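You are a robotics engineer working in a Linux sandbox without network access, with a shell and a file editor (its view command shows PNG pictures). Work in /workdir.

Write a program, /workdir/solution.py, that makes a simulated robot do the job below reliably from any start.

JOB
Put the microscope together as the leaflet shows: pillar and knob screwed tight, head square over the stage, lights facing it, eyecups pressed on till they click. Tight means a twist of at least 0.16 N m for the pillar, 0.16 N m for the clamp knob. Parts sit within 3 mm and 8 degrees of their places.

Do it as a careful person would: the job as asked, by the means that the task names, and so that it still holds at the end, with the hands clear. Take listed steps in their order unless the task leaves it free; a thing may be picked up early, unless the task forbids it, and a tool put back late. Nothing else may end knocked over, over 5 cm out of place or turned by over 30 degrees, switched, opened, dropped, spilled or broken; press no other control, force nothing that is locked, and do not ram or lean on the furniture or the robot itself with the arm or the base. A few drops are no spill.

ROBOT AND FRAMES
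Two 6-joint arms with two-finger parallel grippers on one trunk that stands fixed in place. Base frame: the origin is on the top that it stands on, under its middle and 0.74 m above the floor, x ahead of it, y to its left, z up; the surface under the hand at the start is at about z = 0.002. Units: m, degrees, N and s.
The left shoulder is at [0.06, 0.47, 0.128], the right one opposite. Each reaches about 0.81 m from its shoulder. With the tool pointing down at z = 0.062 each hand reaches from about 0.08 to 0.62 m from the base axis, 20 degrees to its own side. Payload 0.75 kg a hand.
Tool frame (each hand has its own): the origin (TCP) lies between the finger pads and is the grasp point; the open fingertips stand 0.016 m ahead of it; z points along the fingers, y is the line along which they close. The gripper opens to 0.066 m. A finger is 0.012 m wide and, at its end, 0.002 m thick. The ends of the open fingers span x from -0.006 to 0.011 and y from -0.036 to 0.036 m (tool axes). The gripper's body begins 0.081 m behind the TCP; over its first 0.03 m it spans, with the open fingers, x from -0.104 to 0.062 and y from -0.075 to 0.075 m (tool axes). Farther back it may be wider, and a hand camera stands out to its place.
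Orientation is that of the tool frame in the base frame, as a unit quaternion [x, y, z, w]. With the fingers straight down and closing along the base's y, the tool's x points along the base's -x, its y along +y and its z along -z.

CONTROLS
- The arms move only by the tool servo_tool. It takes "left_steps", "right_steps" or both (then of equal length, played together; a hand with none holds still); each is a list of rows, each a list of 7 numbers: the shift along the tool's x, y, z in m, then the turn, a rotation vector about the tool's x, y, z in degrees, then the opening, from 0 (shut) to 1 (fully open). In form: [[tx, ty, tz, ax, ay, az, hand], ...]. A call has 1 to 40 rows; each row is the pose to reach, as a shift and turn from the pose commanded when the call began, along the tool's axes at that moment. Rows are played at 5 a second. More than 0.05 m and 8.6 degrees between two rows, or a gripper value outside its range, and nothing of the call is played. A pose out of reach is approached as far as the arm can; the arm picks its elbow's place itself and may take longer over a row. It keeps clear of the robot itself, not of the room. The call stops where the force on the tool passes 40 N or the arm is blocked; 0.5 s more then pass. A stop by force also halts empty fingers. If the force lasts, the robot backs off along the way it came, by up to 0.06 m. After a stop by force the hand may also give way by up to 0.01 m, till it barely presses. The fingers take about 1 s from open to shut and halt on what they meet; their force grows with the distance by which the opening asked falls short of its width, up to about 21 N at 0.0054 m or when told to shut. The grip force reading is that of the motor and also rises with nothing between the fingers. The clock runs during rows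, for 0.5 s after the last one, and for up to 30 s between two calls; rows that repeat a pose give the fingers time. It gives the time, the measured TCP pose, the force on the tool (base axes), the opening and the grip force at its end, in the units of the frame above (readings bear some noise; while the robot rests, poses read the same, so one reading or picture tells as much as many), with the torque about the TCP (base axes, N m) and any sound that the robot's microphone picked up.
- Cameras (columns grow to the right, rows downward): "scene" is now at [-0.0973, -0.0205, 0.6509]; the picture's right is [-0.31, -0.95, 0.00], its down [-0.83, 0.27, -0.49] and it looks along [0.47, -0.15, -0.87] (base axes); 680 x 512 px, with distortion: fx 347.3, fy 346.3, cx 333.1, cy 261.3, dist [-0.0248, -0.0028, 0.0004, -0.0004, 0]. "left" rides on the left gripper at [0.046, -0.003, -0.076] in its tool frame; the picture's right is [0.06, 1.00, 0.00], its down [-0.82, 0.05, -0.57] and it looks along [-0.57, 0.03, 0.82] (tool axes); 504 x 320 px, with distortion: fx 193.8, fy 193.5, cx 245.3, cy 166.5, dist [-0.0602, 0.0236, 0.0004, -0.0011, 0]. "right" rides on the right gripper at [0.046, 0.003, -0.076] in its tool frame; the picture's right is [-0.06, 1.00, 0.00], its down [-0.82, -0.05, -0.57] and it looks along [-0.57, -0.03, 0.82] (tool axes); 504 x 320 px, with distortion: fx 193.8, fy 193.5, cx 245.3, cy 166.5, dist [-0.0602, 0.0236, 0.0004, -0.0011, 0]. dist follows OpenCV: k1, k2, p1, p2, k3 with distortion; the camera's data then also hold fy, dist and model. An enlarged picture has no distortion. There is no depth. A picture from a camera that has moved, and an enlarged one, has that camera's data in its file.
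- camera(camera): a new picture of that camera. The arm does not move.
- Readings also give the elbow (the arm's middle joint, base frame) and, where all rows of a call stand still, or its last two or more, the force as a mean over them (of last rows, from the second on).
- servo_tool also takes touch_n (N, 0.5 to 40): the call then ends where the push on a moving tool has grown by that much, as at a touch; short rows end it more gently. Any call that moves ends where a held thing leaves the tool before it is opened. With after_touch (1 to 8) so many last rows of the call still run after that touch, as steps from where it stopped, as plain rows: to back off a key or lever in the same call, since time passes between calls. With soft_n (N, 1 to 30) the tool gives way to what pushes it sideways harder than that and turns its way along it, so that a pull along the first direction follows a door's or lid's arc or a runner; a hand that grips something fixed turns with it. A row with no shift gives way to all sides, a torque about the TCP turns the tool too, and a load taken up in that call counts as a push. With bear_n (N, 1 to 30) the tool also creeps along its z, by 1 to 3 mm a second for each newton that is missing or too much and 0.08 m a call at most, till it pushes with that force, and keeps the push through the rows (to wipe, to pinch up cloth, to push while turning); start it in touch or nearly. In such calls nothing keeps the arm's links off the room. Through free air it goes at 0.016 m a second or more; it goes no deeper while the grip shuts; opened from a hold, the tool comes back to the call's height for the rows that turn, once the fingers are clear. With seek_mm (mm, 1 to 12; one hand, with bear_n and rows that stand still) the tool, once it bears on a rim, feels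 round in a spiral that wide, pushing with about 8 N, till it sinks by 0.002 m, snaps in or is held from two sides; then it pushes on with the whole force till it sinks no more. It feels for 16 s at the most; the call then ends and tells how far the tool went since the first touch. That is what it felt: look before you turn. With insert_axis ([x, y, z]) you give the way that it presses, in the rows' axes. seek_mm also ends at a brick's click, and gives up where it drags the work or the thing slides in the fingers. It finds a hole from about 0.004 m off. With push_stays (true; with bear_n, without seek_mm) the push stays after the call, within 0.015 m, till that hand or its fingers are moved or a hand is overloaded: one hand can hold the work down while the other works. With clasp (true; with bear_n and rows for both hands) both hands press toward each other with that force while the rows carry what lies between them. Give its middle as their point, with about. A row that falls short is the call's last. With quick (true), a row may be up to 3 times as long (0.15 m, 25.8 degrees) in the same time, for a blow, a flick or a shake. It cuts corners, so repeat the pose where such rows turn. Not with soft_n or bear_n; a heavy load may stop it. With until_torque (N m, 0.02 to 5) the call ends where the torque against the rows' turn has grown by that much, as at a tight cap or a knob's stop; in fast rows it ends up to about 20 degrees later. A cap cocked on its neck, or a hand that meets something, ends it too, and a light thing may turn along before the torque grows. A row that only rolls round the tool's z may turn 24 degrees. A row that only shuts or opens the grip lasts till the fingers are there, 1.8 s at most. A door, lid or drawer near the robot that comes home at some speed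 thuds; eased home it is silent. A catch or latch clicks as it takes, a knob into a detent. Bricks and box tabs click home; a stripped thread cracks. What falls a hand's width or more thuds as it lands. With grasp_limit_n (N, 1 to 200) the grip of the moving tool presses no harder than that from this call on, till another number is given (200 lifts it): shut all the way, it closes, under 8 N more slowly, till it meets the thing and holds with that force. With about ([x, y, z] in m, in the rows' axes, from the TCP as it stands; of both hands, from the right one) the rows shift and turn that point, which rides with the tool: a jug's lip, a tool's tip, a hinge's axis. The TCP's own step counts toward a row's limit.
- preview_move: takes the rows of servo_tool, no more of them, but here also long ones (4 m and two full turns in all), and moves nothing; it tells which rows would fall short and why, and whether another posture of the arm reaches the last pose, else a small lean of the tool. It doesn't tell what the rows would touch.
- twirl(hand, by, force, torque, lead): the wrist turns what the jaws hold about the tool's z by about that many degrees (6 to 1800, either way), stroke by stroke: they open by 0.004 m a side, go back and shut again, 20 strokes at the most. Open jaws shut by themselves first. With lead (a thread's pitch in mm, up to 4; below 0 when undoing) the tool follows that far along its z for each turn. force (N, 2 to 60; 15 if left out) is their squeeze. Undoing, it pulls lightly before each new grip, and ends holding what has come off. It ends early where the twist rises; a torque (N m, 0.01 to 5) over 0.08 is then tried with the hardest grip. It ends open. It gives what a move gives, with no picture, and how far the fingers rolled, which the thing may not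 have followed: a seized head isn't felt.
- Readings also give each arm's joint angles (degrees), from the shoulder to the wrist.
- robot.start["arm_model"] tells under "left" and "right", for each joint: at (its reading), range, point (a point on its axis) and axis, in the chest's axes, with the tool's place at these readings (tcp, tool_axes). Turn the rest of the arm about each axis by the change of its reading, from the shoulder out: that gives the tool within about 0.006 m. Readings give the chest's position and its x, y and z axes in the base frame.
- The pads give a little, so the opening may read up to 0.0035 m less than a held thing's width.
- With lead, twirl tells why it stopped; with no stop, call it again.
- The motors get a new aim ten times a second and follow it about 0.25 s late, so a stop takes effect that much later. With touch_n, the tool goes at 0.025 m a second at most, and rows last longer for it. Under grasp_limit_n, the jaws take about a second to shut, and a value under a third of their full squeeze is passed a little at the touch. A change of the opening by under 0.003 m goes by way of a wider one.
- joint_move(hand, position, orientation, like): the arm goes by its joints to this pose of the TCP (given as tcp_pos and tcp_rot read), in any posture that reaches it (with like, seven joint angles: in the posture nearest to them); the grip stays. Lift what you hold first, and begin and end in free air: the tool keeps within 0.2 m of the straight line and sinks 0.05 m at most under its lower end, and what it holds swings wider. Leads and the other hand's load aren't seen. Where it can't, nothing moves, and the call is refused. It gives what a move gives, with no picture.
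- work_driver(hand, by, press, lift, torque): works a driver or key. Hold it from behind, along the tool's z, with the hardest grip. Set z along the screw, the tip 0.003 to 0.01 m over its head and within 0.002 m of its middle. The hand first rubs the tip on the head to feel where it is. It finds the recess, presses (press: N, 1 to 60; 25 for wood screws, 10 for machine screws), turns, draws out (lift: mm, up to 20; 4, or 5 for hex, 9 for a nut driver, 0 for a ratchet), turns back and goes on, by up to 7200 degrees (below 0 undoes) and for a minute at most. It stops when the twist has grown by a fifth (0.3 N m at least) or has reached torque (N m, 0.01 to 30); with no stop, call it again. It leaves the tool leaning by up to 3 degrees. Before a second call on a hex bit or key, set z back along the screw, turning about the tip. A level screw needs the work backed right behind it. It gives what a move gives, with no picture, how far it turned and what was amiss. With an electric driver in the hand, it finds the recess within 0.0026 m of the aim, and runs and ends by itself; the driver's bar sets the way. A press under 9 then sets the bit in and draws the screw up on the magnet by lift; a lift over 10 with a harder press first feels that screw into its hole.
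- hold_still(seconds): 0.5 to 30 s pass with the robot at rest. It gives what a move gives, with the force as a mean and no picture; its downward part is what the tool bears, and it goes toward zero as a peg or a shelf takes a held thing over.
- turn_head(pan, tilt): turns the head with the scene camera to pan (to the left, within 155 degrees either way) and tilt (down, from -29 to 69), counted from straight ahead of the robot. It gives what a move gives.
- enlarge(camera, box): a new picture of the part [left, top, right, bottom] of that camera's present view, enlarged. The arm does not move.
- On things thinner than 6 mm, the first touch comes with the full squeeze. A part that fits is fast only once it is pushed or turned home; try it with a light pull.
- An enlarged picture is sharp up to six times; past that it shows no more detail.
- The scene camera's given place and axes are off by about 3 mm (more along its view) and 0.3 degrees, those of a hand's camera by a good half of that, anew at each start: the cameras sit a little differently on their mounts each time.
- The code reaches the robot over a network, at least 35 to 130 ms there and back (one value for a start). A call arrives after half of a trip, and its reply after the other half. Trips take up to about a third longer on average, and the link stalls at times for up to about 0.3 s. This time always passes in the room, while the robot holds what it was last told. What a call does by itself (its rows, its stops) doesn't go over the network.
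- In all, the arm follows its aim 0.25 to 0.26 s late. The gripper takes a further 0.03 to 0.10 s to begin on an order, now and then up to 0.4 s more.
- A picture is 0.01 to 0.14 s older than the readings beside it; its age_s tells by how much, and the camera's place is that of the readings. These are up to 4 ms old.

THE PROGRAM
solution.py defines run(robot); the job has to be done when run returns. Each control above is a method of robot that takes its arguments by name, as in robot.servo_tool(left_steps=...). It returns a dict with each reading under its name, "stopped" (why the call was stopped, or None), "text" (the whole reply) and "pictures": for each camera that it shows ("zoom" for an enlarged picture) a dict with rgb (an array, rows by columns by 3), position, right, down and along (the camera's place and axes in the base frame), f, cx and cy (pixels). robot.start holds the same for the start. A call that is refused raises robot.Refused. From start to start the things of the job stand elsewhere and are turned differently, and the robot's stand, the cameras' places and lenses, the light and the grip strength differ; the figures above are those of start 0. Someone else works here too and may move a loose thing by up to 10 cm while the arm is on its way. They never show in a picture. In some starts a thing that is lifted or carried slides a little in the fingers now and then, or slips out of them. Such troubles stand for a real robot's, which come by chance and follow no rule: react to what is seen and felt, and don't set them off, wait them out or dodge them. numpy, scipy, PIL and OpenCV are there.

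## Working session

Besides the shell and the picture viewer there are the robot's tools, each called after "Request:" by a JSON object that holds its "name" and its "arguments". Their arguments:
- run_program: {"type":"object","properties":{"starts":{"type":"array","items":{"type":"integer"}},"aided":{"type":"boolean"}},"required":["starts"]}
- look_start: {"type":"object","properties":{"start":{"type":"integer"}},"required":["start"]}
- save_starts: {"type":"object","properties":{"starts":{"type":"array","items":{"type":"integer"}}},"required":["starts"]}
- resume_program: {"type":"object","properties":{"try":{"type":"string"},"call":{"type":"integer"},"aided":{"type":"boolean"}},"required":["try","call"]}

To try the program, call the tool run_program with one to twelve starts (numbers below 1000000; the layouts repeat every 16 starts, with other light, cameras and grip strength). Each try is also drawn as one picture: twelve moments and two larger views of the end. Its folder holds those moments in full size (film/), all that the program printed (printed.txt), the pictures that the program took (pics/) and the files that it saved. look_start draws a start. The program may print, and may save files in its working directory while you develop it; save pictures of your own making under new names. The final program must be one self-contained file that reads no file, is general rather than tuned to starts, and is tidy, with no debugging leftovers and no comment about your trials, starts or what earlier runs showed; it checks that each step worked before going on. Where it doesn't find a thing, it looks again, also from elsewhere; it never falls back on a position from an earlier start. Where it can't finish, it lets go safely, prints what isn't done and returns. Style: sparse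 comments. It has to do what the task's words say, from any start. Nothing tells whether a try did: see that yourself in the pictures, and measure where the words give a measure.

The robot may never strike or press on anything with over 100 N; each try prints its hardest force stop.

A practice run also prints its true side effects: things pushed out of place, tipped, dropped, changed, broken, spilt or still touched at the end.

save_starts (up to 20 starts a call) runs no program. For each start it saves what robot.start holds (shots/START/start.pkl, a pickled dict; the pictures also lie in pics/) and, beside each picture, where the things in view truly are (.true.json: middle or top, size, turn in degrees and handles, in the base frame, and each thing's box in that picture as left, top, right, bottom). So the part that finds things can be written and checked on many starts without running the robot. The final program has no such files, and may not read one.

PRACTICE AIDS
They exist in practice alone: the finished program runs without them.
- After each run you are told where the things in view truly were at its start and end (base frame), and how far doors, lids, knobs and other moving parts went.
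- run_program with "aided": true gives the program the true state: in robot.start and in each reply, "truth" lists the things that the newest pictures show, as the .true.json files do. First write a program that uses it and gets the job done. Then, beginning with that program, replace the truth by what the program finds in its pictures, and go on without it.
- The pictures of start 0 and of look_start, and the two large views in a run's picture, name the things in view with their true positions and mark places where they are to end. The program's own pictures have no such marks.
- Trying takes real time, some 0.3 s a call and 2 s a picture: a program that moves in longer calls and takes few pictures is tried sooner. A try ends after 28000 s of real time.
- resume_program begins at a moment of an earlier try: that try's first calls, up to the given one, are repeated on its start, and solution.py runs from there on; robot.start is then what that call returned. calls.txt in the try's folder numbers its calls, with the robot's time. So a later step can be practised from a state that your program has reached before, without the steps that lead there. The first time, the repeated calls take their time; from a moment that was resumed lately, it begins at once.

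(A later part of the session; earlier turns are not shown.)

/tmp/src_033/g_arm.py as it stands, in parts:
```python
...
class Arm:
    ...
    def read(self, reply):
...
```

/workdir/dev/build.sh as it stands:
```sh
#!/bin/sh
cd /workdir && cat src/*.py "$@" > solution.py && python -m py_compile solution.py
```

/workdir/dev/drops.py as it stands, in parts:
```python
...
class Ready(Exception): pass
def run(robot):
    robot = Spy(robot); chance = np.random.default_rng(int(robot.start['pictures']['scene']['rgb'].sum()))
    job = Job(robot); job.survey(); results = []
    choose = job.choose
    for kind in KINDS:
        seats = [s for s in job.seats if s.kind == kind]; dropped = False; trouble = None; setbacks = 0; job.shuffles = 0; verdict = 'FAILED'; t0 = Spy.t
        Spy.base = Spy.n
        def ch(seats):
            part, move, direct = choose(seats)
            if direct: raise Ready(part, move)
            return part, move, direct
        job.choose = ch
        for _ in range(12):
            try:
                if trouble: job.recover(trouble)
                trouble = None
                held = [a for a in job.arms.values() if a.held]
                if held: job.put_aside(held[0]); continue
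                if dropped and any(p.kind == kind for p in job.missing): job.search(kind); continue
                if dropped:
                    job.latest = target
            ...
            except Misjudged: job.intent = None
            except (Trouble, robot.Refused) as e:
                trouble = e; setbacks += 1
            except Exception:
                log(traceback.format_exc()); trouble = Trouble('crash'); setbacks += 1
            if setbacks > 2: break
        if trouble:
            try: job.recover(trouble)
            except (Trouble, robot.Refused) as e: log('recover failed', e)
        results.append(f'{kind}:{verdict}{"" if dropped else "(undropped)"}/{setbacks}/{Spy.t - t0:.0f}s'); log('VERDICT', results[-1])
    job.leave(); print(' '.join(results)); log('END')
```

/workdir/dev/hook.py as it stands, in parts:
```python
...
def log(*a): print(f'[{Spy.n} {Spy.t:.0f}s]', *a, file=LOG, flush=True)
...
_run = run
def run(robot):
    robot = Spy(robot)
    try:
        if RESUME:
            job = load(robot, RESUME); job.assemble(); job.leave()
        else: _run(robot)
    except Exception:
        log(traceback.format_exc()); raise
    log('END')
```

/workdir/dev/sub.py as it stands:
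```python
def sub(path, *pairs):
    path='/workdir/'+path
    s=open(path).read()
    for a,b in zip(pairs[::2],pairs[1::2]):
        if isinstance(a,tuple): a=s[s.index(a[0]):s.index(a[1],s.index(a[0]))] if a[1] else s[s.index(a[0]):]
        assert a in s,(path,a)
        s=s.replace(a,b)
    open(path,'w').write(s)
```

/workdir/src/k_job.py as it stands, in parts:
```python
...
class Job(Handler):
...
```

Request:
{"name": "run_program", "arguments": {"starts": [96,98,99,100,101,103,105,106]}}

```text
start 96: the program crashed; ended at 33 s after 15 calls; force stops 0; side effects: none; picture: runs/034_start96/film.png
truly, at the start (base frame, m): microscope base middle [0.345, -0.195, 0.019], turned -90.0 degrees; gooseneck light middle [0.256, -0.064, 0.011], turned 39.0 degrees; gooseneck light middle [0.307, -0.017, 0.015], turned 171.0 degrees; stage plate middle [0.093, -0.092, 0.004], turned 170.0 degrees; focus bracket middle [0.333, -0.456, 0.025], turned 123.0 degrees; microscope head middle [0.15, -0.322, 0.052], turned 162.0 degrees; eyepiece middle [0.456, -0.302, 0.022], turned 15.0 degrees; eyepiece middle [0.56, -0.412, 0.022], turned 26.0 degrees; pillar middle [0.299, -0.092, 0.076], turned -88.0 degrees; clamp knob middle [0.371, 0.036, 0.014], turned -83.0 degrees; eyecup middle [0.447, 0.041, 0.012], turned -33.0 degrees; eyecup middle [0.238, 0.095, 0.012], turned -125.0 degrees; keypad middle [0.308, 0.54, 0.015], turned -87.0 degrees; back cover middle [0.452, 0.34, 0.008], turned -2.0 degrees; earpiece middle [0.354, 0.311, 0.015], turned -90.0 degrees; display middle [0.308, 0.62, 0.015], turned -94.0 degrees
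truly, at the end (base frame, m): microscope base middle [0.345, -0.195, 0.019], turned -90.0 degrees; gooseneck light middle [0.256, -0.064, 0.011], turned 39.0 degrees; gooseneck light middle [0.307, -0.017, 0.015], turned 171.0 degrees; stage plate middle [0.093, -0.092, 0.004], turned 170.0 degrees; focus bracket middle [0.333, -0.456, 0.025], turned 123.0 degrees; microscope head middle [0.15, -0.322, 0.052], turned 162.0 degrees; eyepiece middle [0.456, -0.302, 0.022], turned 15.0 degrees; eyepiece middle [0.56, -0.412, 0.022], turned 26.0 degrees; pillar middle [0.299, -0.092, 0.076], turned -88.0 degrees; clamp knob middle [0.371, 0.036, 0.014], turned -83.0 degrees; eyecup middle [0.447, 0.041, 0.012], turned -33.0 degrees; eyecup middle [0.238, 0.095, 0.012], turned -125.0 degrees; keypad middle [0.308, 0.54, 0.015], turned -87.0 degrees; black patch lead middle [0.336, -0.635, 0.003]; torch module middle [0.26, 0.313, 0.016], turned -90.0 degrees; microphone middle [0.308, 0.315, 0.014], turned -90.0 degrees
Traceback (most recent call last):
  File "solution.py", line 2496, in run
    try: job.recover(trouble)
         ~~~~~~~~~~~^^^^^^^^^
  File "solution.py", line 2349, in g
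    if before: before(self, *a, **k)
               ~~~~~~^^^^^^^^^^^^^^^
  File "solution.py", line 2394, in <lambda>
    wrap_log(Job, 'recover', before=lambda s, e: log('RECOVER', repr(e), ' < '.join(f'{f.name}:{f.lineno}' for f in traceback.extract_tb(e.__traceback__)[::-1] if f.name != 'g')) or save(s, 'recover'))
                                                                                                                                                                                      ~~~~^^^^^^^^^^^^^^
  File "solution.py", line 2428, in save
    with open(f'{name}_{Spy.n}.pkl', 'wb') as f: P(f).dump(bench)
                                                 ~~~~~~~~~^^^^^^^
AttributeError: Can't get local object 'run.<locals>.ch'

start 98: the program crashed; ended at 32 s after 15 calls; force stops 0; side effects: none; picture: runs/034_start98/film.png
truly, at the start (base frame, m): microscope base middle [0.252, -0.19, 0.019], turned -88.0 degrees; gooseneck light middle [0.39, 0.076, 0.009], turned 50.0 degrees; gooseneck light middle [0.49, 0.093, 0.009], turned -2.0 degrees; stage plate middle [0.253, 0.077, 0.006], turned -7.0 degrees; focus bracket middle [0.297, -0.471, 0.025], turned 73.0 degrees; microscope head middle [0.33, -0.36, 0.054], turned 20.0 degrees; eyepiece middle [0.415, -0.03, 0.022], turned 61.0 degrees; eyepiece middle [0.226, -0.362, 0.022], turned 126.0 degrees; pillar middle [0.347, 0.141, 0.076], turned 72.0 degrees; clamp knob middle [0.079, -0.234, 0.012], turned 140.0 degrees; eyecup middle [0.357, -0.075, 0.012], turned -84.0 degrees; eyecup middle [0.078, -0.164, 0.01], turned 20.0 degrees; leaflet middle [0.531, 0.42, 0.135], turned -90.0 degrees; leaflet middle [0.518, -0.287, 0.135], turned -89.0 degrees; back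 cover middle [0.352, 0.34, 0.008], turned -2.0 degrees; keypad middle [0.208, 0.54, 0.015], turned -87.0 degrees
truly, at the end (base frame, m): microscope base middle [0.252, -0.19, 0.019], turned -88.0 degrees; gooseneck light middle [0.39, 0.076, 0.009], turned 50.0 degrees; gooseneck light middle [0.49, 0.093, 0.009], turned -2.0 degrees; stage plate middle [0.253, 0.077, 0.006], turned -7.0 degrees; focus bracket middle [0.297, -0.471, 0.025], turned 73.0 degrees; microscope head middle [0.33, -0.36, 0.054], turned 20.0 degrees; eyepiece middle [0.415, -0.03, 0.022], turned 61.0 degrees; eyepiece middle [0.226, -0.362, 0.022], turned 126.0 degrees; pillar middle [0.347, 0.141, 0.076], turned 72.0 degrees; clamp knob middle [0.079, -0.234, 0.012], turned 140.0 degrees; eyecup middle [0.357, -0.075, 0.012], turned -84.0 degrees; eyecup middle [0.078, -0.164, 0.01], turned 20.0 degrees; keypad middle [0.208, 0.54, 0.015], turned -87.0 degrees; black patch lead middle [0.236, -0.635, 0.003]; black banana plug middle [0.359, -0.613, 0.005], turned -90.0 degrees; earpiece middle [0.254, 0.311, 0.015], turned -90.0 degrees
Traceback (most recent call last):
  File "solution.py", line 2496, in run
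    try: job.recover(trouble)
         ~~~~~~~~~~~^^^^^^^^^
  File "solution.py", line 2349, in g
    if before: before(self, *a, **k)
               ~~~~~~^^^^^^^^^^^^^^^
  File "solution.py", line 2394, in <lambda>
    wrap_log(Job, 'recover', before=lambda s, e: log('RECOVER', repr(e), ' < '.join(f'{f.name}:{f.lineno}' for f in traceback.extract_tb(e.__traceback__)[::-1] if f.name != 'g')) or save(s, 'recover'))
                                                                                                                                                                                      ~~~~^^^^^^^^^^^^^^
  File "solution.py", line 2428, in save
    with open(f'{name}_{Spy.n}.pkl', 'wb') as f: P(f).dump(bench)
                                                 ~~~~~~~~~^^^^^^^
AttributeError: Can't get local object 'run.<locals>.ch'

start 99: the program crashed; ended at 36 s after 15 calls; force stops 0; side effects: none; picture: runs/034_start99/film.png
truly, at the start (base frame, m): microscope base middle [0.345, -0.174, 0.019], turned -92.0 degrees; gooseneck light middle [0.219, -0.364, 0.008], turned 165.0 degrees; gooseneck light middle [0.429, -0.028, 0.009], turned 99.0 degrees; stage plate middle [0.181, 0.063, 0.005], turned -176.0 degrees; focus bracket middle [0.429, -0.439, 0.025], turned -22.0 degrees; microscope head middle [0.314, -0.31, 0.054], turned -1.0 degrees; eyepiece middle [0.468, -0.317, 0.022], turned 40.0 degrees; eyepiece middle [0.404, -0.308, 0.022], turned -171.0 degrees; pillar middle [0.191, -0.194, 0.074], turned 172.0 degrees; clamp knob middle [0.501, -0.057, 0.014], turned 179.0 degrees; eyecup middle [0.49, -0.199, 0.012], turned -54.0 degrees; eyecup middle [0.433, 0.04, 0.012], turned 5.0 degrees; peg rack middle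 [0.335, -0.045, 0.013], turned -90.0 degrees; earphone jack middle [0.308, 0.175, 0.016], turned -90.0 degrees; phone camera middle [0.354, 0.175, 0.016], turned -90.0 degrees; sim card middle [0.26, 0.187, 0.013], turned -90.0 degrees
truly, at the end (base frame, m): microscope base middle [0.345, -0.174, 0.019], turned -92.0 degrees; gooseneck light middle [0.219, -0.364, 0.008], turned 165.0 degrees; gooseneck light middle [0.429, -0.028, 0.009], turned 99.0 degrees; stage plate middle [0.181, 0.063, 0.005], turned -176.0 degrees; focus bracket middle [0.429, -0.439, 0.025], turned -22.0 degrees; microscope head middle [0.314, -0.31, 0.054], turned -1.0 degrees; eyepiece middle [0.468, -0.317, 0.022], turned 40.0 degrees; eyepiece middle [0.404, -0.308, 0.022], turned -171.0 degrees; pillar middle [0.191, -0.194, 0.074], turned 172.0 degrees; clamp knob middle [0.501, -0.057, 0.014], turned 179.0 degrees; eyecup middle [0.49, -0.199, 0.012], turned -54.0 degrees; eyecup middle [0.433, 0.04, 0.012], turned 5.0 degrees; black patch lead middle [0.336, -0.635, 0.003]; torch module middle [0.26, 0.313, 0.016], turned -90.0 degrees; microphone middle [0.308, 0.315, 0.014], turned -90.0 degrees; earpiece middle [0.354, 0.311, 0.015], turned -90.0 degrees
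Traceback (most recent call last):
  File "solution.py", line 2496, in run
    try: job.recover(trouble)
         ~~~~~~~~~~~^^^^^^^^^
  File "solution.py", line 2349, in g
    if before: before(self, *a, **k)
               ~~~~~~^^^^^^^^^^^^^^^
  File "solution.py", line 2394, in <lambda>
    wrap_log(Job, 'recover', before=lambda s, e: log('RECOVER', repr(e), ' < '.join(f'{f.name}:{f.lineno}' for f in traceback.extract_tb(e.__traceback__)[::-1] if f.name != 'g')) or save(s, 'recover'))
                                                                                                                                                                                      ~~~~^^^^^^^^^^^^^^
  File "solution.py", line 2428, in save
    with open(f'{name}_{Spy.n}.pkl', 'wb') as f: P(f).dump(bench)
                                                 ~~~~~~~~~^^^^^^^
AttributeError: Can't get local object 'run.<locals>.ch'

start 100: the program crashed; ended at 37 s after 16 calls; force stops 0; side effects: none; picture: runs/034_start100/film.png
truly, at the start (base frame, m): microscope base middle [0.216, -0.178, 0.018], turned -100.0 degrees; gooseneck light middle [0.415, -0.123, 0.01], turned -17.0 degrees; gooseneck light middle [0.198, -0.039, 0.008], turned -135.0 degrees; stage plate middle [0.378, -0.188, 0.006], turned 159.0 degrees; focus bracket middle [0.256, -0.45, 0.025], turned 131.0 degrees; microscope head middle [0.463, -0.332, 0.054], turned -131.0 degrees; eyepiece middle [0.183, -0.298, 0.02], turned 175.0 degrees; eyepiece middle [0.487, -0.457, 0.022], turned 96.0 degrees; pillar middle [0.493, -0.139, 0.076], turned -168.0 degrees; clamp knob middle [0.327, 0.038, 0.014], turned -30.0 degrees; eyecup middle [0.432, 0.113, 0.012], turned -119.0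 degrees; eyecup middle [0.374, -0.11, 0.012], turned 0.0 degrees; peg rack middle [0.335, -0.045, 0.013], turned -90.0 degrees; earphone jack middle [0.308, 0.175, 0.016], turned -90.0 degrees; phone camera middle [0.354, 0.175, 0.016], turned -90.0 degrees; sim card middle [0.26, 0.187, 0.013], turned -90.0 degrees
truly, at the end (base frame, m): microscope base middle [0.216, -0.178, 0.018], turned -100.0 degrees; gooseneck light middle [0.415, -0.123, 0.01], turned -17.0 degrees; gooseneck light middle [0.198, -0.039, 0.008], turned -135.0 degrees; stage plate middle [0.378, -0.188, 0.006], turned 159.0 degrees; focus bracket middle [0.256, -0.45, 0.025], turned 131.0 degrees; microscope head middle [0.463, -0.332, 0.054], turned -131.0 degrees; eyepiece middle [0.183, -0.298, 0.02], turned 175.0 degrees; eyepiece middle [0.487, -0.457, 0.022], turned 96.0 degrees; pillar middle [0.493, -0.139, 0.076], turned -168.0 degrees; clamp knob middle [0.327, 0.038, 0.014], turned -30.0 degrees; eyecup middle [0.432, 0.113, 0.012], turned -119.0 degrees; eyecup middle [0.374, -0.11, 0.012], turned 0.0 degrees; keypad middle [0.308, 0.54, 0.015], turned -87.0 degrees; black patch lead middle [0.336, -0.635, 0.003]; torch module middle [0.26, 0.313, 0.016], turned -90.0 degrees; microphone middle [0.308, 0.315, 0.014], turned -90.0 degrees
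Traceback (most recent call last):
  File "solution.py", line 2496, in run
    try: job.recover(trouble)
         ~~~~~~~~~~~^^^^^^^^^
  File "solution.py", line 2349, in g
    if before: before(self, *a, **k)
               ~~~~~~^^^^^^^^^^^^^^^
  File "solution.py", line 2394, in <lambda>
    wrap_log(Job, 'recover', before=lambda s, e: log('RECOVER', repr(e), ' < '.join(f'{f.name}:{f.lineno}' for f in traceback.extract_tb(e.__traceback__)[::-1] if f.name != 'g')) or save(s, 'recover'))
                                                                                                                                                                                      ~~~~^^^^^^^^^^^^^^
  File "solution.py", line 2428, in save
    with open(f'{name}_{Spy.n}.pkl', 'wb') as f: P(f).dump(bench)
                                                 ~~~~~~~~~^^^^^^^
AttributeError: Can't get local object 'run.<locals>.ch'

start 101: the program crashed; ended at 34 s after 15 calls; force stops 0; side effects: none; picture: runs/034_start101/film.png
truly, at the start (base frame, m): microscope base middle [0.176, -0.2, 0.018], turned 79.0 degrees; gooseneck light middle [0.329, -0.092, 0.014], turned 122.0 degrees; gooseneck light middle [0.232, -0.07, 0.02], turned 76.0 degrees; stage plate middle [0.395, 0.047, 0.006], turned 66.0 degrees; focus bracket middle [0.397, -0.434, 0.025], turned 91.0 degrees; microscope head middle [0.37, -0.55, 0.052], turned -1.0 degrees; eyepiece middle [0.253, -0.34, 0.022], turned -149.0 degrees; eyepiece middle [0.352, -0.207, 0.022], turned -37.0 degrees; pillar middle [0.307, -0.365, 0.076], turned -13.0 degrees; clamp knob middle [0.298, 0.1, 0.014], turned 68.0 degrees; eyecup middle [0.216, 0.095, 0.011], turned -43.0 degrees; eyecup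 middle [0.461, -0.338, 0.012], turned -107.0 degrees; keypad middle [0.308, 0.54, 0.015], turned -87.0 degrees; back cover middle [0.452, 0.34, 0.008], turned -2.0 degrees; earpiece middle [0.354, 0.311, 0.015], turned -90.0 degrees; display middle [0.308, 0.62, 0.015], turned -94.0 degrees
truly, at the end (base frame, m): microscope base middle [0.176, -0.2, 0.018], turned 79.0 degrees; gooseneck light middle [0.329, -0.092, 0.014], turned 122.0 degrees; gooseneck light middle [0.232, -0.07, 0.02], turned 76.0 degrees; stage plate middle [0.395, 0.047, 0.006], turned 66.0 degrees; focus bracket middle [0.397, -0.434, 0.025], turned 91.0 degrees; microscope head middle [0.37, -0.55, 0.052], turned -1.0 degrees; eyepiece middle [0.253, -0.34, 0.022], turned -149.0 degrees; eyepiece middle [0.352, -0.207, 0.022], turned -37.0 degrees; pillar middle [0.307, -0.365, 0.076], turned -13.0 degrees; clamp knob middle [0.298, 0.1, 0.014], turned 68.0 degrees; eyecup middle [0.216, 0.095, 0.011], turned -43.0 degrees; eyecup middle [0.461, -0.338, 0.012], turned -107.0 degrees; keypad middle [0.308, 0.54, 0.015], turned -87.0 degrees; torch module middle [0.26, 0.313, 0.016], turned -90.0 degrees; black patch lead middle [0.336, -0.635, 0.003]; earpiece middle [0.354, 0.311, 0.015], turned -90.0 degrees
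Traceback (most recent call last):
  File "solution.py", line 2496, in run
    try: job.recover(trouble)
         ~~~~~~~~~~~^^^^^^^^^
  File "solution.py", line 2349, in g
    if before: before(self, *a, **k)
               ~~~~~~^^^^^^^^^^^^^^^
  File "solution.py", line 2394, in <lambda>
    wrap_log(Job, 'recover', before=lambda s, e: log('RECOVER', repr(e), ' < '.join(f'{f.name}:{f.lineno}' for f in traceback.extract_tb(e.__traceback__)[::-1] if f.name != 'g')) or save(s, 'recover'))
                                                                                                                                                                                      ~~~~^^^^^^^^^^^^^^
  File "solution.py", line 2428, in save
    with open(f'{name}_{Spy.n}.pkl', 'wb') as f: P(f).dump(bench)
                                                 ~~~~~~~~~^^^^^^^
AttributeError: Can't get local object 'run.<locals>.ch'

start 103: the program crashed; ended at 38 s after 16 calls; force stops 0; side effects: none; picture: runs/034_start103/film.png
truly, at the start (base frame, m): microscope base middle [0.345, -0.195, 0.019], turned -90.0 degrees; gooseneck light middle [0.311, 0.098, 0.013], turned 177.0 degrees; gooseneck light middle [0.245, 0.191, 0.01], turned 38.0 degrees; stage plate middle [0.281, 0.099, 0.006], turned -105.0 degrees; focus bracket middle [0.386, -0.459, 0.025], turned 96.0 degrees; microscope head middle [0.301, -0.349, 0.054], turned -141.0 degrees; eyepiece middle [0.405, 0.034, 0.022], turned 10.0 degrees; eyepiece middle [0.491, -0.231, 0.022], turned -103.0 degrees; pillar middle [0.428, -0.085, 0.076], turned -117.0 degrees; clamp knob middle [0.135, 0.076, 0.012], turned 171.0 degrees; eyecup middle [0.466, -0.002, 0.012], turned -15.0 degrees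; eyecup middle [0.395, 0.109, 0.011], turned 41.0 degrees; earphone jack middle [0.315, 0.206, 0.016], turned -93.0 degrees; phone camera middle [0.361, 0.204, 0.016], turned -93.0 degrees; sim card middle [0.268, 0.221, 0.013], turned -93.0 degrees; vibration motor middle [0.318, 0.25, 0.015], turned -93.0 degrees
truly, at the end (base frame, m): microscope base middle [0.345, -0.195, 0.019], turned -90.0 degrees; gooseneck light middle [0.311, 0.098, 0.013], turned 177.0 degrees; gooseneck light middle [0.245, 0.191, 0.01], turned 38.0 degrees; stage plate middle [0.281, 0.099, 0.006], turned -105.0 degrees; focus bracket middle [0.386, -0.459, 0.025], turned 96.0 degrees; microscope head middle [0.301, -0.349, 0.054], turned -141.0 degrees; eyepiece middle [0.405, 0.034, 0.022], turned 10.0 degrees; eyepiece middle [0.491, -0.231, 0.022], turned -103.0 degrees; pillar middle [0.428, -0.085, 0.076], turned -117.0 degrees; clamp knob middle [0.135, 0.076, 0.012], turned 171.0 degrees; eyecup middle [0.466, -0.002, 0.012], turned -15.0 degrees; eyecup middle [0.395, 0.109, 0.011], turned 41.0 degrees; keypad middle [0.308, 0.54, 0.015], turned -87.0 degrees; torch module middle [0.275, 0.347, 0.016], turned -93.0 degrees; microphone middle [0.323, 0.346, 0.014], turned -93.0 degrees; black patch lead middle [0.336, -0.635, 0.003]
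Traceback (most recent call last):
  File "solution.py", line 2496, in run
    try: job.recover(trouble)
         ~~~~~~~~~~~^^^^^^^^^
  File "solution.py", line 2349, in g
    if before: before(self, *a, **k)
               ~~~~~~^^^^^^^^^^^^^^^
  File "solution.py", line 2394, in <lambda>
    wrap_log(Job, 'recover', before=lambda s, e: log('RECOVER', repr(e), ' < '.join(f'{f.name}:{f.lineno}' for f in traceback.extract_tb(e.__traceback__)[::-1] if f.name != 'g')) or save(s, 'recover'))
                                                                                                                                                                                      ~~~~^^^^^^^^^^^^^^
  File "solution.py", line 2428, in save
    with open(f'{name}_{Spy.n}.pkl', 'wb') as f: P(f).dump(bench)
                                                 ~~~~~~~~~^^^^^^^
AttributeError: Can't get local object 'run.<locals>.ch'

start 105: the program crashed; ended at 32 s after 15 calls; force stops 0; side effects: none; picture: runs/034_start105/film.png
truly, at the start (base frame, m): microscope base middle [0.31, -0.181, 0.019], turned -100.0 degrees; gooseneck light middle [0.216, 0.007, 0.009], turned -58.0 degrees; gooseneck light middle [0.5, -0.018, 0.01], turned -14.0 degrees; stage plate middle [0.131, 0.005, 0.004], turned -110.0 degrees; focus bracket middle [0.381, -0.435, 0.025], turned 75.0 degrees; microscope head middle [0.172, -0.342, 0.052], turned -20.0 degrees; eyepiece middle [0.22, -0.431, 0.022], turned -146.0 degrees; eyepiece middle [0.275, -0.34, 0.022], turned 31.0 degrees; pillar middle [0.458, 0.046, 0.076], turned 157.0 degrees; clamp knob middle [0.339, 0.044, 0.014], turned 161.0 degrees; eyecup middle [0.337, -0.307, 0.012], turned -101.0 degrees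; eyecup middle [0.476, -0.304, 0.012], turned -156.0 degrees; keypad middle [0.308, 0.54, 0.015], turned -87.0 degrees; back cover middle [0.452, 0.34, 0.008], turned -2.0 degrees; leaflet middle [0.631, 0.42, 0.135], turned -90.0 degrees; earpiece middle [0.354, 0.311, 0.015], turned -90.0 degrees
truly, at the end (base frame, m): microscope base middle [0.31, -0.181, 0.019], turned -100.0 degrees; gooseneck light middle [0.216, 0.007, 0.009], turned -58.0 degrees; gooseneck light middle [0.5, -0.018, 0.01], turned -14.0 degrees; stage plate middle [0.131, 0.005, 0.004], turned -110.0 degrees; focus bracket middle [0.381, -0.435, 0.025], turned 75.0 degrees; microscope head middle [0.172, -0.342, 0.052], turned -20.0 degrees; eyepiece middle [0.22, -0.431, 0.022], turned -146.0 degrees; eyepiece middle [0.275, -0.34, 0.022], turned 31.0 degrees; pillar middle [0.458, 0.046, 0.076], turned 157.0 degrees; clamp knob middle [0.339, 0.044, 0.014], turned 161.0 degrees; eyecup middle [0.337, -0.307, 0.012], turned -101.0 degrees; eyecup middle [0.476, -0.304, 0.012], turned -156.0 degrees; keypad middle [0.308, 0.54, 0.015], turned -87.0 degrees; torch module middle [0.26, 0.313, 0.016], turned -90.0 degrees; black patch lead middle [0.336, -0.635, 0.003]; microphone middle [0.308, 0.315, 0.014], turned -90.0 degrees
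Traceback (most recent call last):
  File "solution.py", line 2496, in run
    try: job.recover(trouble)
         ~~~~~~~~~~~^^^^^^^^^
  File "solution.py", line 2349, in g
    if before: before(self, *a, **k)
               ~~~~~~^^^^^^^^^^^^^^^
  File "solution.py", line 2394, in <lambda>
    wrap_log(Job, 'recover', before=lambda s, e: log('RECOVER', repr(e), ' < '.join(f'{f.name}:{f.lineno}' for f in traceback.extract_tb(e.__traceback__)[::-1] if f.name != 'g')) or save(s, 'recover'))
                                                                                                                                                                                      ~~~~^^^^^^^^^^^^^^
  File "solution.py", line 2428, in save
    with open(f'{name}_{Spy.n}.pkl', 'wb') as f: P(f).dump(bench)
                                                 ~~~~~~~~~^^^^^^^
AttributeError: Can't get local object 'run.<locals>.ch'

start 106: the program crashed; ended at 32 s after 15 calls; force stops 0; side effects: none; picture: runs/034_start106/film.png
truly, at the start (base frame, m): microscope base middle [0.345, -0.195, 0.019], turned -90.0 degrees; gooseneck light middle [0.259, -0.106, 0.017], turned -106.0 degrees; gooseneck light middle [0.482, 0.004, 0.009], turned -120.0 degrees; stage plate middle [0.132, 0.021, 0.004], turned 66.0 degrees; focus bracket middle [0.341, -0.486, 0.025], turned 88.0 degrees; microscope head middle [0.315, -0.37, 0.054], turned 178.0 degrees; eyepiece middle [0.432, -0.314, 0.022], turned -7.0 degrees; eyepiece middle [0.442, -0.415, 0.022], turned 133.0 degrees; pillar middle [0.184, -0.143, 0.074], turned -46.0 degrees; clamp knob middle [0.197, 0.106, 0.012], turned 163.0 degrees; eyecup middle [0.425, 0.051, 0.012], turned -129.0 degrees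; eyecup middle [0.256, 0.024, 0.012], turned -74.0 degrees; keypad middle [0.308, 0.54, 0.015], turned -87.0 degrees; back cover middle [0.452, 0.34, 0.008], turned -2.0 degrees; earpiece middle [0.354, 0.311, 0.015], turned -90.0 degrees; leaflet middle [0.631, 0.42, 0.135], turned -90.0 degrees
truly, at the end (base frame, m): microscope base middle [0.345, -0.195, 0.019], turned -90.0 degrees; gooseneck light middle [0.259, -0.106, 0.017], turned -106.0 degrees; gooseneck light middle [0.482, 0.004, 0.009], turned -120.0 degrees; stage plate middle [0.132, 0.021, 0.004], turned 66.0 degrees; focus bracket middle [0.341, -0.486, 0.025], turned 88.0 degrees; microscope head middle [0.315, -0.37, 0.054], turned 178.0 degrees; eyepiece middle [0.432, -0.314, 0.022], turned -7.0 degrees; eyepiece middle [0.442, -0.415, 0.022], turned 133.0 degrees; pillar middle [0.184, -0.143, 0.074], turned -46.0 degrees; clamp knob middle [0.197, 0.106, 0.012], turned 163.0 degrees; eyecup middle [0.425, 0.051, 0.012], turned -129.0 degrees; eyecup middle [0.256, 0.024, 0.012], turned -74.0 degrees; keypad middle [0.308, 0.54, 0.015], turned -87.0 degrees; torch module middle [0.26, 0.313, 0.016], turned -90.0 degrees; black patch lead middle [0.336, -0.635, 0.003]; earpiece middle [0.354, 0.311, 0.015], turned -90.0 degrees
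Traceback (most recent call last):
  File "solution.py", line 2496, in run
    try: job.recover(trouble)
         ~~~~~~~~~~~^^^^^^^^^
  File "solution.py", line 2349, in g
    if before: before(self, *a, **k)
               ~~~~~~^^^^^^^^^^^^^^^
  File "solution.py", line 2394, in <lambda>
    wrap_log(Job, 'recover', before=lambda s, e: log('RECOVER', repr(e), ' < '.join(f'{f.name}:{f.lineno}' for f in traceback.extract_tb(e.__traceback__)[::-1] if f.name != 'g')) or save(s, 'recover'))
                                                                                                                                                                                      ~~~~^^^^^^^^^^^^^^
  File "solution.py", line 2428, in save
    with open(f'{name}_{Spy.n}.pkl', 'wb') as f: P(f).dump(bench)
                                                 ~~~~~~~~~^^^^^^^
AttributeError: Can't get local object 'run.<locals>.ch'
```

```bash
cd /workdir; python - <<'E'
exec(open('/workdir/dev/sub.py').read())
sub('dev/drops.py',"    choose = job.choose\n","",
("        def ch(seats):","        for _ in range(12)"),"",
"def run(robot):\n","""_choose = Job.choose
def choose(self, seats):
    part, move, direct = _choose(self, seats)
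    if direct: raise Ready(part, move)
    return part, move, direct
Job.choose = choose
def run(robot):
""",
"            except (Trouble, robot.Refused) as e: log('recover failed', e)","            except Exception: log('recover failed', traceback.format_exc())")
E
dev/build.sh dev/hook.py dev/drops.py; rm -rf runs/034_*
```

```text
(no output)
```

Request:
{"name": "run_program", "arguments": {"starts": [96,98,99,100,101,103,105,106]}}

```text
start 96: the program ran to its end; ended at 803 s after 662 calls; force stops 0; side effects: none; picture: runs/035_start96/film.png
truly, at the start (base frame, m): microscope base middle [0.345, -0.195, 0.019], turned -90.0 degrees; gooseneck light middle [0.256, -0.064, 0.011], turned 39.0 degrees; gooseneck light middle [0.307, -0.017, 0.015], turned 171.0 degrees; stage plate middle [0.093, -0.092, 0.004], turned 170.0 degrees; focus bracket middle [0.333, -0.456, 0.025], turned 123.0 degrees; microscope head middle [0.15, -0.322, 0.052], turned 162.0 degrees; eyepiece middle [0.456, -0.302, 0.022], turned 15.0 degrees; eyepiece middle [0.56, -0.412, 0.022], turned 26.0 degrees; pillar middle [0.299, -0.092, 0.076], turned -88.0 degrees; clamp knob middle [0.371, 0.036, 0.014], turned -83.0 degrees; eyecup middle [0.447, 0.041, 0.012], turned -33.0 degrees; eyecup middle [0.238, 0.095, 0.012], turned -125.0 degrees; keypad middle [0.308, 0.54, 0.015], turned -87.0 degrees; back cover middle [0.452, 0.34, 0.008], turned -2.0 degrees; earpiece middle [0.354, 0.311, 0.015], turned -90.0 degrees; display middle [0.308, 0.62, 0.015], turned -94.0 degrees
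truly, at the end (base frame, m): microscope base middle [0.345, -0.195, 0.019], turned -90.0 degrees; gooseneck light middle [0.134, 0.038, 0.007], turned -19.0 degrees; gooseneck light middle [0.307, -0.017, 0.015], turned 171.0 degrees; stage plate middle [0.093, -0.092, 0.004], turned 170.0 degrees; focus bracket middle [0.373, -0.418, 0.025], turned 178.0 degrees; microscope head middle [0.155, -0.324, 0.052], turned 157.0 degrees; eyepiece middle [0.468, -0.324, 0.022], turned 66.0 degrees; eyepiece middle [0.56, -0.412, 0.022], turned 26.0 degrees; pillar middle [0.255, -0.481, 0.076], turned 60.0 degrees; clamp knob middle [0.477, -0.441, 0.014], turned 122.0 degrees; eyecup middle [0.447, 0.041, 0.012], turned -33.0 degrees; eyecup middle [0.272, 0.057, 0.012], turned -123.0 degrees; keypad middle [0.308, 0.54, 0.015], turned -87.0 degrees; torch module middle [0.26, 0.313, 0.016], turned -90.0 degrees; black patch lead middle [0.336, -0.635, 0.003]; earpiece middle [0.354, 0.311, 0.015], turned -90.0 degrees
head:ready/0/25s knob:ready/1/140s eyecup:ready/0/34s bracket:ready/0/24s eyepiece:OTHER/0/17s pillar:ready/1/157s light:ready/0/100s

start 98: the program ran to its end; ended at 692 s after 580 calls; force stops 4, the hardest at 48 N; side effects: none; picture: runs/035_start98/film.png
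truly, at the start (base frame, m): microscope base middle [0.252, -0.19, 0.019], turned -88.0 degrees; gooseneck light middle [0.39, 0.076, 0.009], turned 50.0 degrees; gooseneck light middle [0.49, 0.093, 0.009], turned -2.0 degrees; stage plate middle [0.253, 0.077, 0.006], turned -7.0 degrees; focus bracket middle [0.297, -0.471, 0.025], turned 73.0 degrees; microscope head middle [0.33, -0.36, 0.054], turned 20.0 degrees; eyepiece middle [0.415, -0.03, 0.022], turned 61.0 degrees; eyepiece middle [0.226, -0.362, 0.022], turned 126.0 degrees; pillar middle [0.347, 0.141, 0.076], turned 72.0 degrees; clamp knob middle [0.079, -0.234, 0.012], turned 140.0 degrees; eyecup middle [0.357, -0.075, 0.012], turned -84.0 degrees; eyecup middle [0.078, -0.164, 0.01], turned 20.0 degrees; leaflet middle [0.531, 0.42, 0.135], turned -90.0 degrees; leaflet middle [0.518, -0.287, 0.135], turned -89.0 degrees; back cover middle [0.352, 0.34, 0.008], turned -2.0 degrees; keypad middle [0.208, 0.54, 0.015], turned -87.0 degrees
truly, at the end (base frame, m): microscope base middle [0.252, -0.19, 0.019], turned -88.0 degrees; gooseneck light middle [0.174, 0.021, 0.01], turned -66.0 degrees; gooseneck light middle [0.49, 0.093, 0.009], turned -2.0 degrees; stage plate middle [0.253, 0.077, 0.006], turned -7.0 degrees; focus bracket middle [0.362, -0.461, 0.025], turned -64.0 degrees; microscope head middle [0.323, -0.33, 0.03], turned -14.0 degrees; eyepiece middle [0.379, -0.034, 0.017], turned 81.0 degrees; eyepiece middle [0.248, -0.369, 0.022], turned 39.0 degrees; pillar middle [0.347, 0.141, 0.076], turned 72.0 degrees; clamp knob middle [0.079, -0.234, 0.012], turned 140.0 degrees; eyecup middle [0.331, -0.092, 0.012], turned -71.0 degrees; eyecup middle [0.078, -0.164, 0.01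], turned 20.0 degrees; keypad middle [0.208, 0.54, 0.015], turned -87.0 degrees; black patch lead middle [0.236, -0.635, 0.003]; black banana plug middle [0.359, -0.613, 0.005], turned -90.0 degrees; earpiece middle [0.254, 0.311, 0.015], turned -90.0 degrees
head:FAILED/3/75s knob:FAILED(undropped)/3/65s eyecup:ready/0/34s bracket:FAILED/3/72s eyepiece:FAILED/3/116s pillar:FAILED(undropped)/3/56s light:ready/0/52s

start 99: the program ran to its end; ended at 845 s after 728 calls; force stops 7, the hardest at 44 N; side effects: ms pillar is still touched; picture: runs/035_start99/film.png
truly, at the start (base frame, m): microscope base middle [0.345, -0.174, 0.019], turned -92.0 degrees; gooseneck light middle [0.219, -0.364, 0.008], turned 165.0 degrees; gooseneck light middle [0.429, -0.028, 0.009], turned 99.0 degrees; stage plate middle [0.181, 0.063, 0.005], turned -176.0 degrees; focus bracket middle [0.429, -0.439, 0.025], turned -22.0 degrees; microscope head middle [0.314, -0.31, 0.054], turned -1.0 degrees; eyepiece middle [0.468, -0.317, 0.022], turned 40.0 degrees; eyepiece middle [0.404, -0.308, 0.022], turned -171.0 degrees; pillar middle [0.191, -0.194, 0.074], turned 172.0 degrees; clamp knob middle [0.501, -0.057, 0.014], turned 179.0 degrees; eyecup middle [0.49, -0.199, 0.012], turned -54.0 degrees; eyecup middle [0.433, 0.04, 0.012], turned 5.0 degrees; peg rack middle [0.335, -0.045, 0.013], turned -90.0 degrees; earphone jack middle [0.308, 0.175, 0.016], turned -90.0 degrees; phone camera middle [0.354, 0.175, 0.016], turned -90.0 degrees; sim card middle [0.26, 0.187, 0.013], turned -90.0 degrees
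truly, at the end (base frame, m): microscope base middle [0.345, -0.174, 0.019], turned -92.0 degrees; gooseneck light middle [0.219, -0.364, 0.008], turned 165.0 degrees; gooseneck light middle [0.429, -0.028, 0.009], turned 99.0 degrees; stage plate middle [0.181, 0.063, 0.005], turned -176.0 degrees; focus bracket middle [0.428, -0.332, 0.025], turned -73.0 degrees; microscope head middle [0.104, -0.261, 0.028], turned -175.0 degrees; eyepiece middle [0.393, -0.46, 0.022], turned 73.0 degrees; eyepiece middle [0.435, -0.27, 0.017], turned 100.0 degrees; pillar middle [0.254, -0.557, 0.264], turned 54.0 degrees; clamp knob middle [0.415, -0.382, 0.017], turned -134.0 degrees; eyecup middle [0.486, -0.192, 0.012], turned -55.0 degrees; eyecup middle [0.433, 0.04, 0.012], turned 5.0 degrees; torch module middle [0.26, 0.313, 0.016], turned -90.0 degrees; black patch lead middle [0.336, -0.635, 0.003]; microphone middle [0.308, 0.315, 0.014], turned -90.0 degrees; earpiece middle [0.354, 0.311, 0.015], turned -90.0 degrees
While leaving: the right arm was stopped: stopped in row 2 (right hand): the force on the tool passed its limit at 44 N (the readings are from after the stop); the commanded pose is now the measured one.
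head:FAILED/3/183s knob:FAILED/3/50s eyecup:ready/0/26s bracket:ready/0/211s eyepiece:ready/0/59s pillar:FAILED/3/58s light:FAILED(undropped)/3/53s

start 100: the program ran to its end; ended at 684 s after 582 calls; force stops 6, the hardest at 46 N; side effects: none; picture: runs/035_start100/film.png
truly, at the start (base frame, m): microscope base middle [0.216, -0.178, 0.018], turned -100.0 degrees; gooseneck light middle [0.415, -0.123, 0.01], turned -17.0 degrees; gooseneck light middle [0.198, -0.039, 0.008], turned -135.0 degrees; stage plate middle [0.378, -0.188, 0.006], turned 159.0 degrees; focus bracket middle [0.256, -0.45, 0.025], turned 131.0 degrees; microscope head middle [0.463, -0.332, 0.054], turned -131.0 degrees; eyepiece middle [0.183, -0.298, 0.02], turned 175.0 degrees; eyepiece middle [0.487, -0.457, 0.022], turned 96.0 degrees; pillar middle [0.493, -0.139, 0.076], turned -168.0 degrees; clamp knob middle [0.327, 0.038, 0.014], turned -30.0 degrees; eyecup middle [0.432, 0.113, 0.012], turned -119.0 degrees; eyecup middle [0.374, -0.11, 0.012], turned 0.0 degrees; peg rack middle [0.335, -0.045, 0.013], turned -90.0 degrees; earphone jack middle [0.308, 0.175, 0.016], turned -90.0 degrees; phone camera middle [0.354, 0.175, 0.016], turned -90.0 degrees; sim card middle [0.26, 0.187, 0.013], turned -90.0 degrees
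truly, at the end (base frame, m): microscope base middle [0.216, -0.178, 0.018], turned -100.0 degrees; gooseneck light middle [0.415, -0.123, 0.01], turned -17.0 degrees; gooseneck light middle [0.121, 0.105, 0.007], turned -28.0 degrees; stage plate middle [0.378, -0.188, 0.006], turned 159.0 degrees; focus bracket middle [0.21, -0.386, 0.025], turned -123.0 degrees; microscope head middle [0.324, -0.277, 0.039], turned -72.0 degrees; eyepiece middle [0.458, -0.389, 0.017], turned -52.0 degrees; eyepiece middle [0.487, -0.457, 0.022], turned 96.0 degrees; pillar middle [0.36, -0.478, 0.076], turned -59.0 degrees; clamp knob middle [0.331, 0.012, 0.014], turned -26.0 degrees; eyecup middle [0.432, 0.113, 0.012], turned -119.0 degrees; eyecup middle [0.363, -0.111, 0.012], turned -1.0 degrees; keypad middle [0.308, 0.54, 0.015], turned -87.0 degrees; black patch lead middle [0.336, -0.635, 0.003]; torch module middle [0.26, 0.313, 0.016], turned -90.0 degrees; microphone middle [0.308, 0.315, 0.014], turned -90.0 degrees
head:FAILED/3/181s knob:ready/0/39s eyecup:ready/0/34s bracket:ready/1/45s eyepiece:OTHER/0/26s pillar:FAILED/3/73s light:FAILED(undropped)/3/58s

start 101: the program ran to its end; ended at 1584 s after 1051 calls; force stops 3, the hardest at 49 N; side effects: none; picture: runs/035_start101/film.png
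truly, at the start (base frame, m): microscope base middle [0.176, -0.2, 0.018], turned 79.0 degrees; gooseneck light middle [0.329, -0.092, 0.014], turned 122.0 degrees; gooseneck light middle [0.232, -0.07, 0.02], turned 76.0 degrees; stage plate middle [0.395, 0.047, 0.006], turned 66.0 degrees; focus bracket middle [0.397, -0.434, 0.025], turned 91.0 degrees; microscope head middle [0.37, -0.55, 0.052], turned -1.0 degrees; eyepiece middle [0.253, -0.34, 0.022], turned -149.0 degrees; eyepiece middle [0.352, -0.207, 0.022], turned -37.0 degrees; pillar middle [0.307, -0.365, 0.076], turned -13.0 degrees; clamp knob middle [0.298, 0.1, 0.014], turned 68.0 degrees; eyecup middle [0.216, 0.095, 0.011], turned -43.0 degrees; eyecup middle [0.461, -0.338, 0.012], turned -107.0 degrees; keypad middle [0.308, 0.54, 0.015], turned -87.0 degrees; back cover middle [0.452, 0.34, 0.008], turned -2.0 degrees; earpiece middle [0.354, 0.311, 0.015], turned -90.0 degrees; display middle [0.308, 0.62, 0.015], turned -94.0 degrees
truly, at the end (base frame, m): microscope base middle [0.176, -0.2, 0.018], turned 79.0 degrees; gooseneck light middle [0.298, -0.123, 0.01], turned 85.0 degrees; gooseneck light middle [0.232, -0.07, 0.02], turned 76.0 degrees; stage plate middle [0.096, 0.105, 0.004], turned 72.0 degrees; focus bracket middle [0.401, -0.421, 0.025], turned 93.0 degrees; microscope head middle [0.377, -0.524, 0.029], turned 31.0 degrees; eyepiece middle [0.283, -0.449, 0.017], turned -168.0 degrees; eyepiece middle [0.352, -0.207, 0.022], turned -37.0 degrees; pillar middle [0.253, -0.354, 0.076], turned 119.0 degrees; clamp knob middle [0.372, 0.039, 0.014], turned 73.0 degrees; eyecup middle [0.167, 0.028, 0.017], turned -8.0 degrees; eyecup middle [0.255, 0.065, 0.012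], turned 27.0 degrees; black patch lead middle [0.336, -0.635, 0.003]; torch module middle [0.26, 0.313, 0.016], turned -90.0 degrees; earpiece middle [0.354, 0.311, 0.015], turned -90.0 degrees; ribbed parts mat middle [0.308, 0.62, 0.008], turned -90.0 degrees
head:FAILED/3/352s knob:ready/0/298s eyecup:ready/1/62s bracket:FAILED(undropped)/2/361s eyepiece:FAILED/3/121s pillar:ready/0/78s light:ready/0/63s

start 103: the program ran to its end; ended at 1181 s after 791 calls; force stops 1, the hardest at 42 N; side effects: none; picture: runs/035_start103/film.png
truly, at the start (base frame, m): microscope base middle [0.345, -0.195, 0.019], turned -90.0 degrees; gooseneck light middle [0.311, 0.098, 0.013], turned 177.0 degrees; gooseneck light middle [0.245, 0.191, 0.01], turned 38.0 degrees; stage plate middle [0.281, 0.099, 0.006], turned -105.0 degrees; focus bracket middle [0.386, -0.459, 0.025], turned 96.0 degrees; microscope head middle [0.301, -0.349, 0.054], turned -141.0 degrees; eyepiece middle [0.405, 0.034, 0.022], turned 10.0 degrees; eyepiece middle [0.491, -0.231, 0.022], turned -103.0 degrees; pillar middle [0.428, -0.085, 0.076], turned -117.0 degrees; clamp knob middle [0.135, 0.076, 0.012], turned 171.0 degrees; eyecup middle [0.466, -0.002, 0.012], turned -15.0 degrees; eyecup middle [0.395, 0.109, 0.011], turned 41.0 degrees; earphone jack middle [0.315, 0.206, 0.016], turned -93.0 degrees; phone camera middle [0.361, 0.204, 0.016], turned -93.0 degrees; sim card middle [0.268, 0.221, 0.013], turned -93.0 degrees; vibration motor middle [0.318, 0.25, 0.015], turned -93.0 degrees
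truly, at the end (base frame, m): microscope base middle [0.345, -0.195, 0.019], turned -90.0 degrees; gooseneck light middle [0.311, 0.098, 0.013], turned 177.0 degrees; gooseneck light middle [0.484, 0.043, 0.01], turned 3.0 degrees; stage plate middle [0.281, 0.099, 0.006], turned -105.0 degrees; focus bracket middle [0.362, -0.489, 0.025], turned 103.0 degrees; microscope head middle [0.355, -0.364, 0.03], turned -162.0 degrees; eyepiece middle [0.408, 0.029, 0.022], turned 3.0 degrees; eyepiece middle [0.461, -0.317, 0.022], turned 113.0 degrees; pillar middle [0.163, -0.117, 0.074], turned 25.0 degrees; clamp knob middle [0.164, 0.11, 0.012], turned -84.0 degrees; eyecup middle [0.194, -0.031, 0.011], turned -118.0 degrees; eyecup middle [0.395, 0.109, 0.011], turned 41.0 degrees; keypad middle [0.308, 0.54, 0.015], turned -87.0 degrees; torch module middle [0.276, 0.348, 0.016], turned -93.0 degrees; black patch lead middle [0.336, -0.635, 0.003]; earpiece middle [0.369, 0.341, 0.015], turned -93.0 degrees
head:FAILED/3/317s knob:FAILED/3/93s eyecup:ready/0/46s bracket:ready/1/29s eyepiece:ready/2/109s pillar:ready/0/83s light:ready/0/100s

start 105: the program ran to its end; ended at 640 s after 541 calls; force stops 0; side effects: none; picture: runs/035_start105/film.png
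truly, at the start (base frame, m): microscope base middle [0.31, -0.181, 0.019], turned -100.0 degrees; gooseneck light middle [0.216, 0.007, 0.009], turned -58.0 degrees; gooseneck light middle [0.5, -0.018, 0.01], turned -14.0 degrees; stage plate middle [0.131, 0.005, 0.004], turned -110.0 degrees; focus bracket middle [0.381, -0.435, 0.025], turned 75.0 degrees; microscope head middle [0.172, -0.342, 0.052], turned -20.0 degrees; eyepiece middle [0.22, -0.431, 0.022], turned -146.0 degrees; eyepiece middle [0.275, -0.34, 0.022], turned 31.0 degrees; pillar middle [0.458, 0.046, 0.076], turned 157.0 degrees; clamp knob middle [0.339, 0.044, 0.014], turned 161.0 degrees; eyecup middle [0.337, -0.307, 0.012], turned -101.0 degrees; eyecup middle [0.476, -0.304, 0.012], turned -156.0 degrees; keypad middle [0.308, 0.54, 0.015], turned -87.0 degrees; back cover middle [0.452, 0.34, 0.008], turned -2.0 degrees; leaflet middle [0.631, 0.42, 0.135], turned -90.0 degrees; earpiece middle [0.354, 0.311, 0.015], turned -90.0 degrees
truly, at the end (base frame, m): microscope base middle [0.31, -0.181, 0.019], turned -100.0 degrees; gooseneck light middle [0.216, 0.007, 0.009], turned -58.0 degrees; gooseneck light middle [0.382, -0.291, 0.01], turned -85.0 degrees; stage plate middle [0.131, 0.005, 0.004], turned -110.0 degrees; focus bracket middle [0.356, -0.432, 0.025], turned 68.0 degrees; microscope head middle [0.18, -0.344, 0.052], turned -30.0 degrees; eyepiece middle [0.258, -0.454, 0.022], turned 134.0 degrees; eyepiece middle [0.275, -0.34, 0.022], turned 31.0 degrees; pillar middle [0.244, -0.133, 0.095], turned 89.0 degrees; clamp knob middle [0.318, 0.024, 0.014], turned -136.0 degrees; eyecup middle [0.099, -0.159, 0.01], turned -127.0 degrees; eyecup middle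 [0.524, -0.256, 0.016], turned -55.0 degrees; keypad middle [0.308, 0.54, 0.015], turned -87.0 degrees; torch module middle [0.26, 0.313, 0.016], turned -90.0 degrees; black patch lead middle [0.336, -0.635, 0.003]; display middle [0.308, 0.62, 0.015], turned -94.0 degrees
head:ready/0/35s knob:ready/1/104s eyecup:ready/0/28s bracket:ready/0/24s eyepiece:OTHER/0/17s pillar:FAILED/3/71s light:OTHER/0/62s

start 106: the program ran to its end; ended at 970 s after 589 calls; force stops 0; side effects: none; picture: runs/035_start106/film.png
truly, at the start (base frame, m): microscope base middle [0.345, -0.195, 0.019], turned -90.0 degrees; gooseneck light middle [0.259, -0.106, 0.017], turned -106.0 degrees; gooseneck light middle [0.482, 0.004, 0.009], turned -120.0 degrees; stage plate middle [0.132, 0.021, 0.004], turned 66.0 degrees; focus bracket middle [0.341, -0.486, 0.025], turned 88.0 degrees; microscope head middle [0.315, -0.37, 0.054], turned 178.0 degrees; eyepiece middle [0.432, -0.314, 0.022], turned -7.0 degrees; eyepiece middle [0.442, -0.415, 0.022], turned 133.0 degrees; pillar middle [0.184, -0.143, 0.074], turned -46.0 degrees; clamp knob middle [0.197, 0.106, 0.012], turned 163.0 degrees; eyecup middle [0.425, 0.051, 0.012], turned -129.0 degrees; eyecup middle [0.256, 0.024, 0.012], turned -74.0 degrees; keypad middle [0.308, 0.54, 0.015], turned -87.0 degrees; back cover middle [0.452, 0.34, 0.008], turned -2.0 degrees; earpiece middle [0.354, 0.311, 0.015], turned -90.0 degrees; leaflet middle [0.631, 0.42, 0.135], turned -90.0 degrees
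truly, at the end (base frame, m): microscope base middle [0.345, -0.195, 0.019], turned -90.0 degrees; gooseneck light middle [0.259, -0.106, 0.017], turned -106.0 degrees; gooseneck light middle [0.514, -0.014, 0.01], turned -46.0 degrees; stage plate middle [0.132, 0.021, 0.004], turned 66.0 degrees; focus bracket middle [0.327, -0.503, 0.025], turned 70.0 degrees; microscope head middle [0.164, -0.313, 0.028], turned -85.0 degrees; eyepiece middle [0.364, -0.399, 0.022], turned 144.0 degrees; eyepiece middle [0.442, -0.415, 0.022], turned 133.0 degrees; pillar middle [0.105, -0.141, 0.074], turned 62.0 degrees; clamp knob middle [0.385, -0.294, 0.014], turned 72.0 degrees; eyecup middle [0.425, 0.051, 0.012], turned -129.0 degrees; eyecup middle [0.256, 0.009, 0.012], turned 145.0 degrees; keypad middle [0.308, 0.54, 0.015], turned -87.0 degrees; black patch lead middle [0.336, -0.635, 0.003]; torch module middle [0.26, 0.313, 0.016], turned -90.0 degrees; earpiece middle [0.354, 0.311, 0.015], turned -90.0 degrees
head:FAILED/3/389s knob:ready/0/42s eyecup:OTHER/0/29s bracket:ready/0/34s eyepiece:ready/0/89s pillar:ready/1/113s light:ready/0/45s
```

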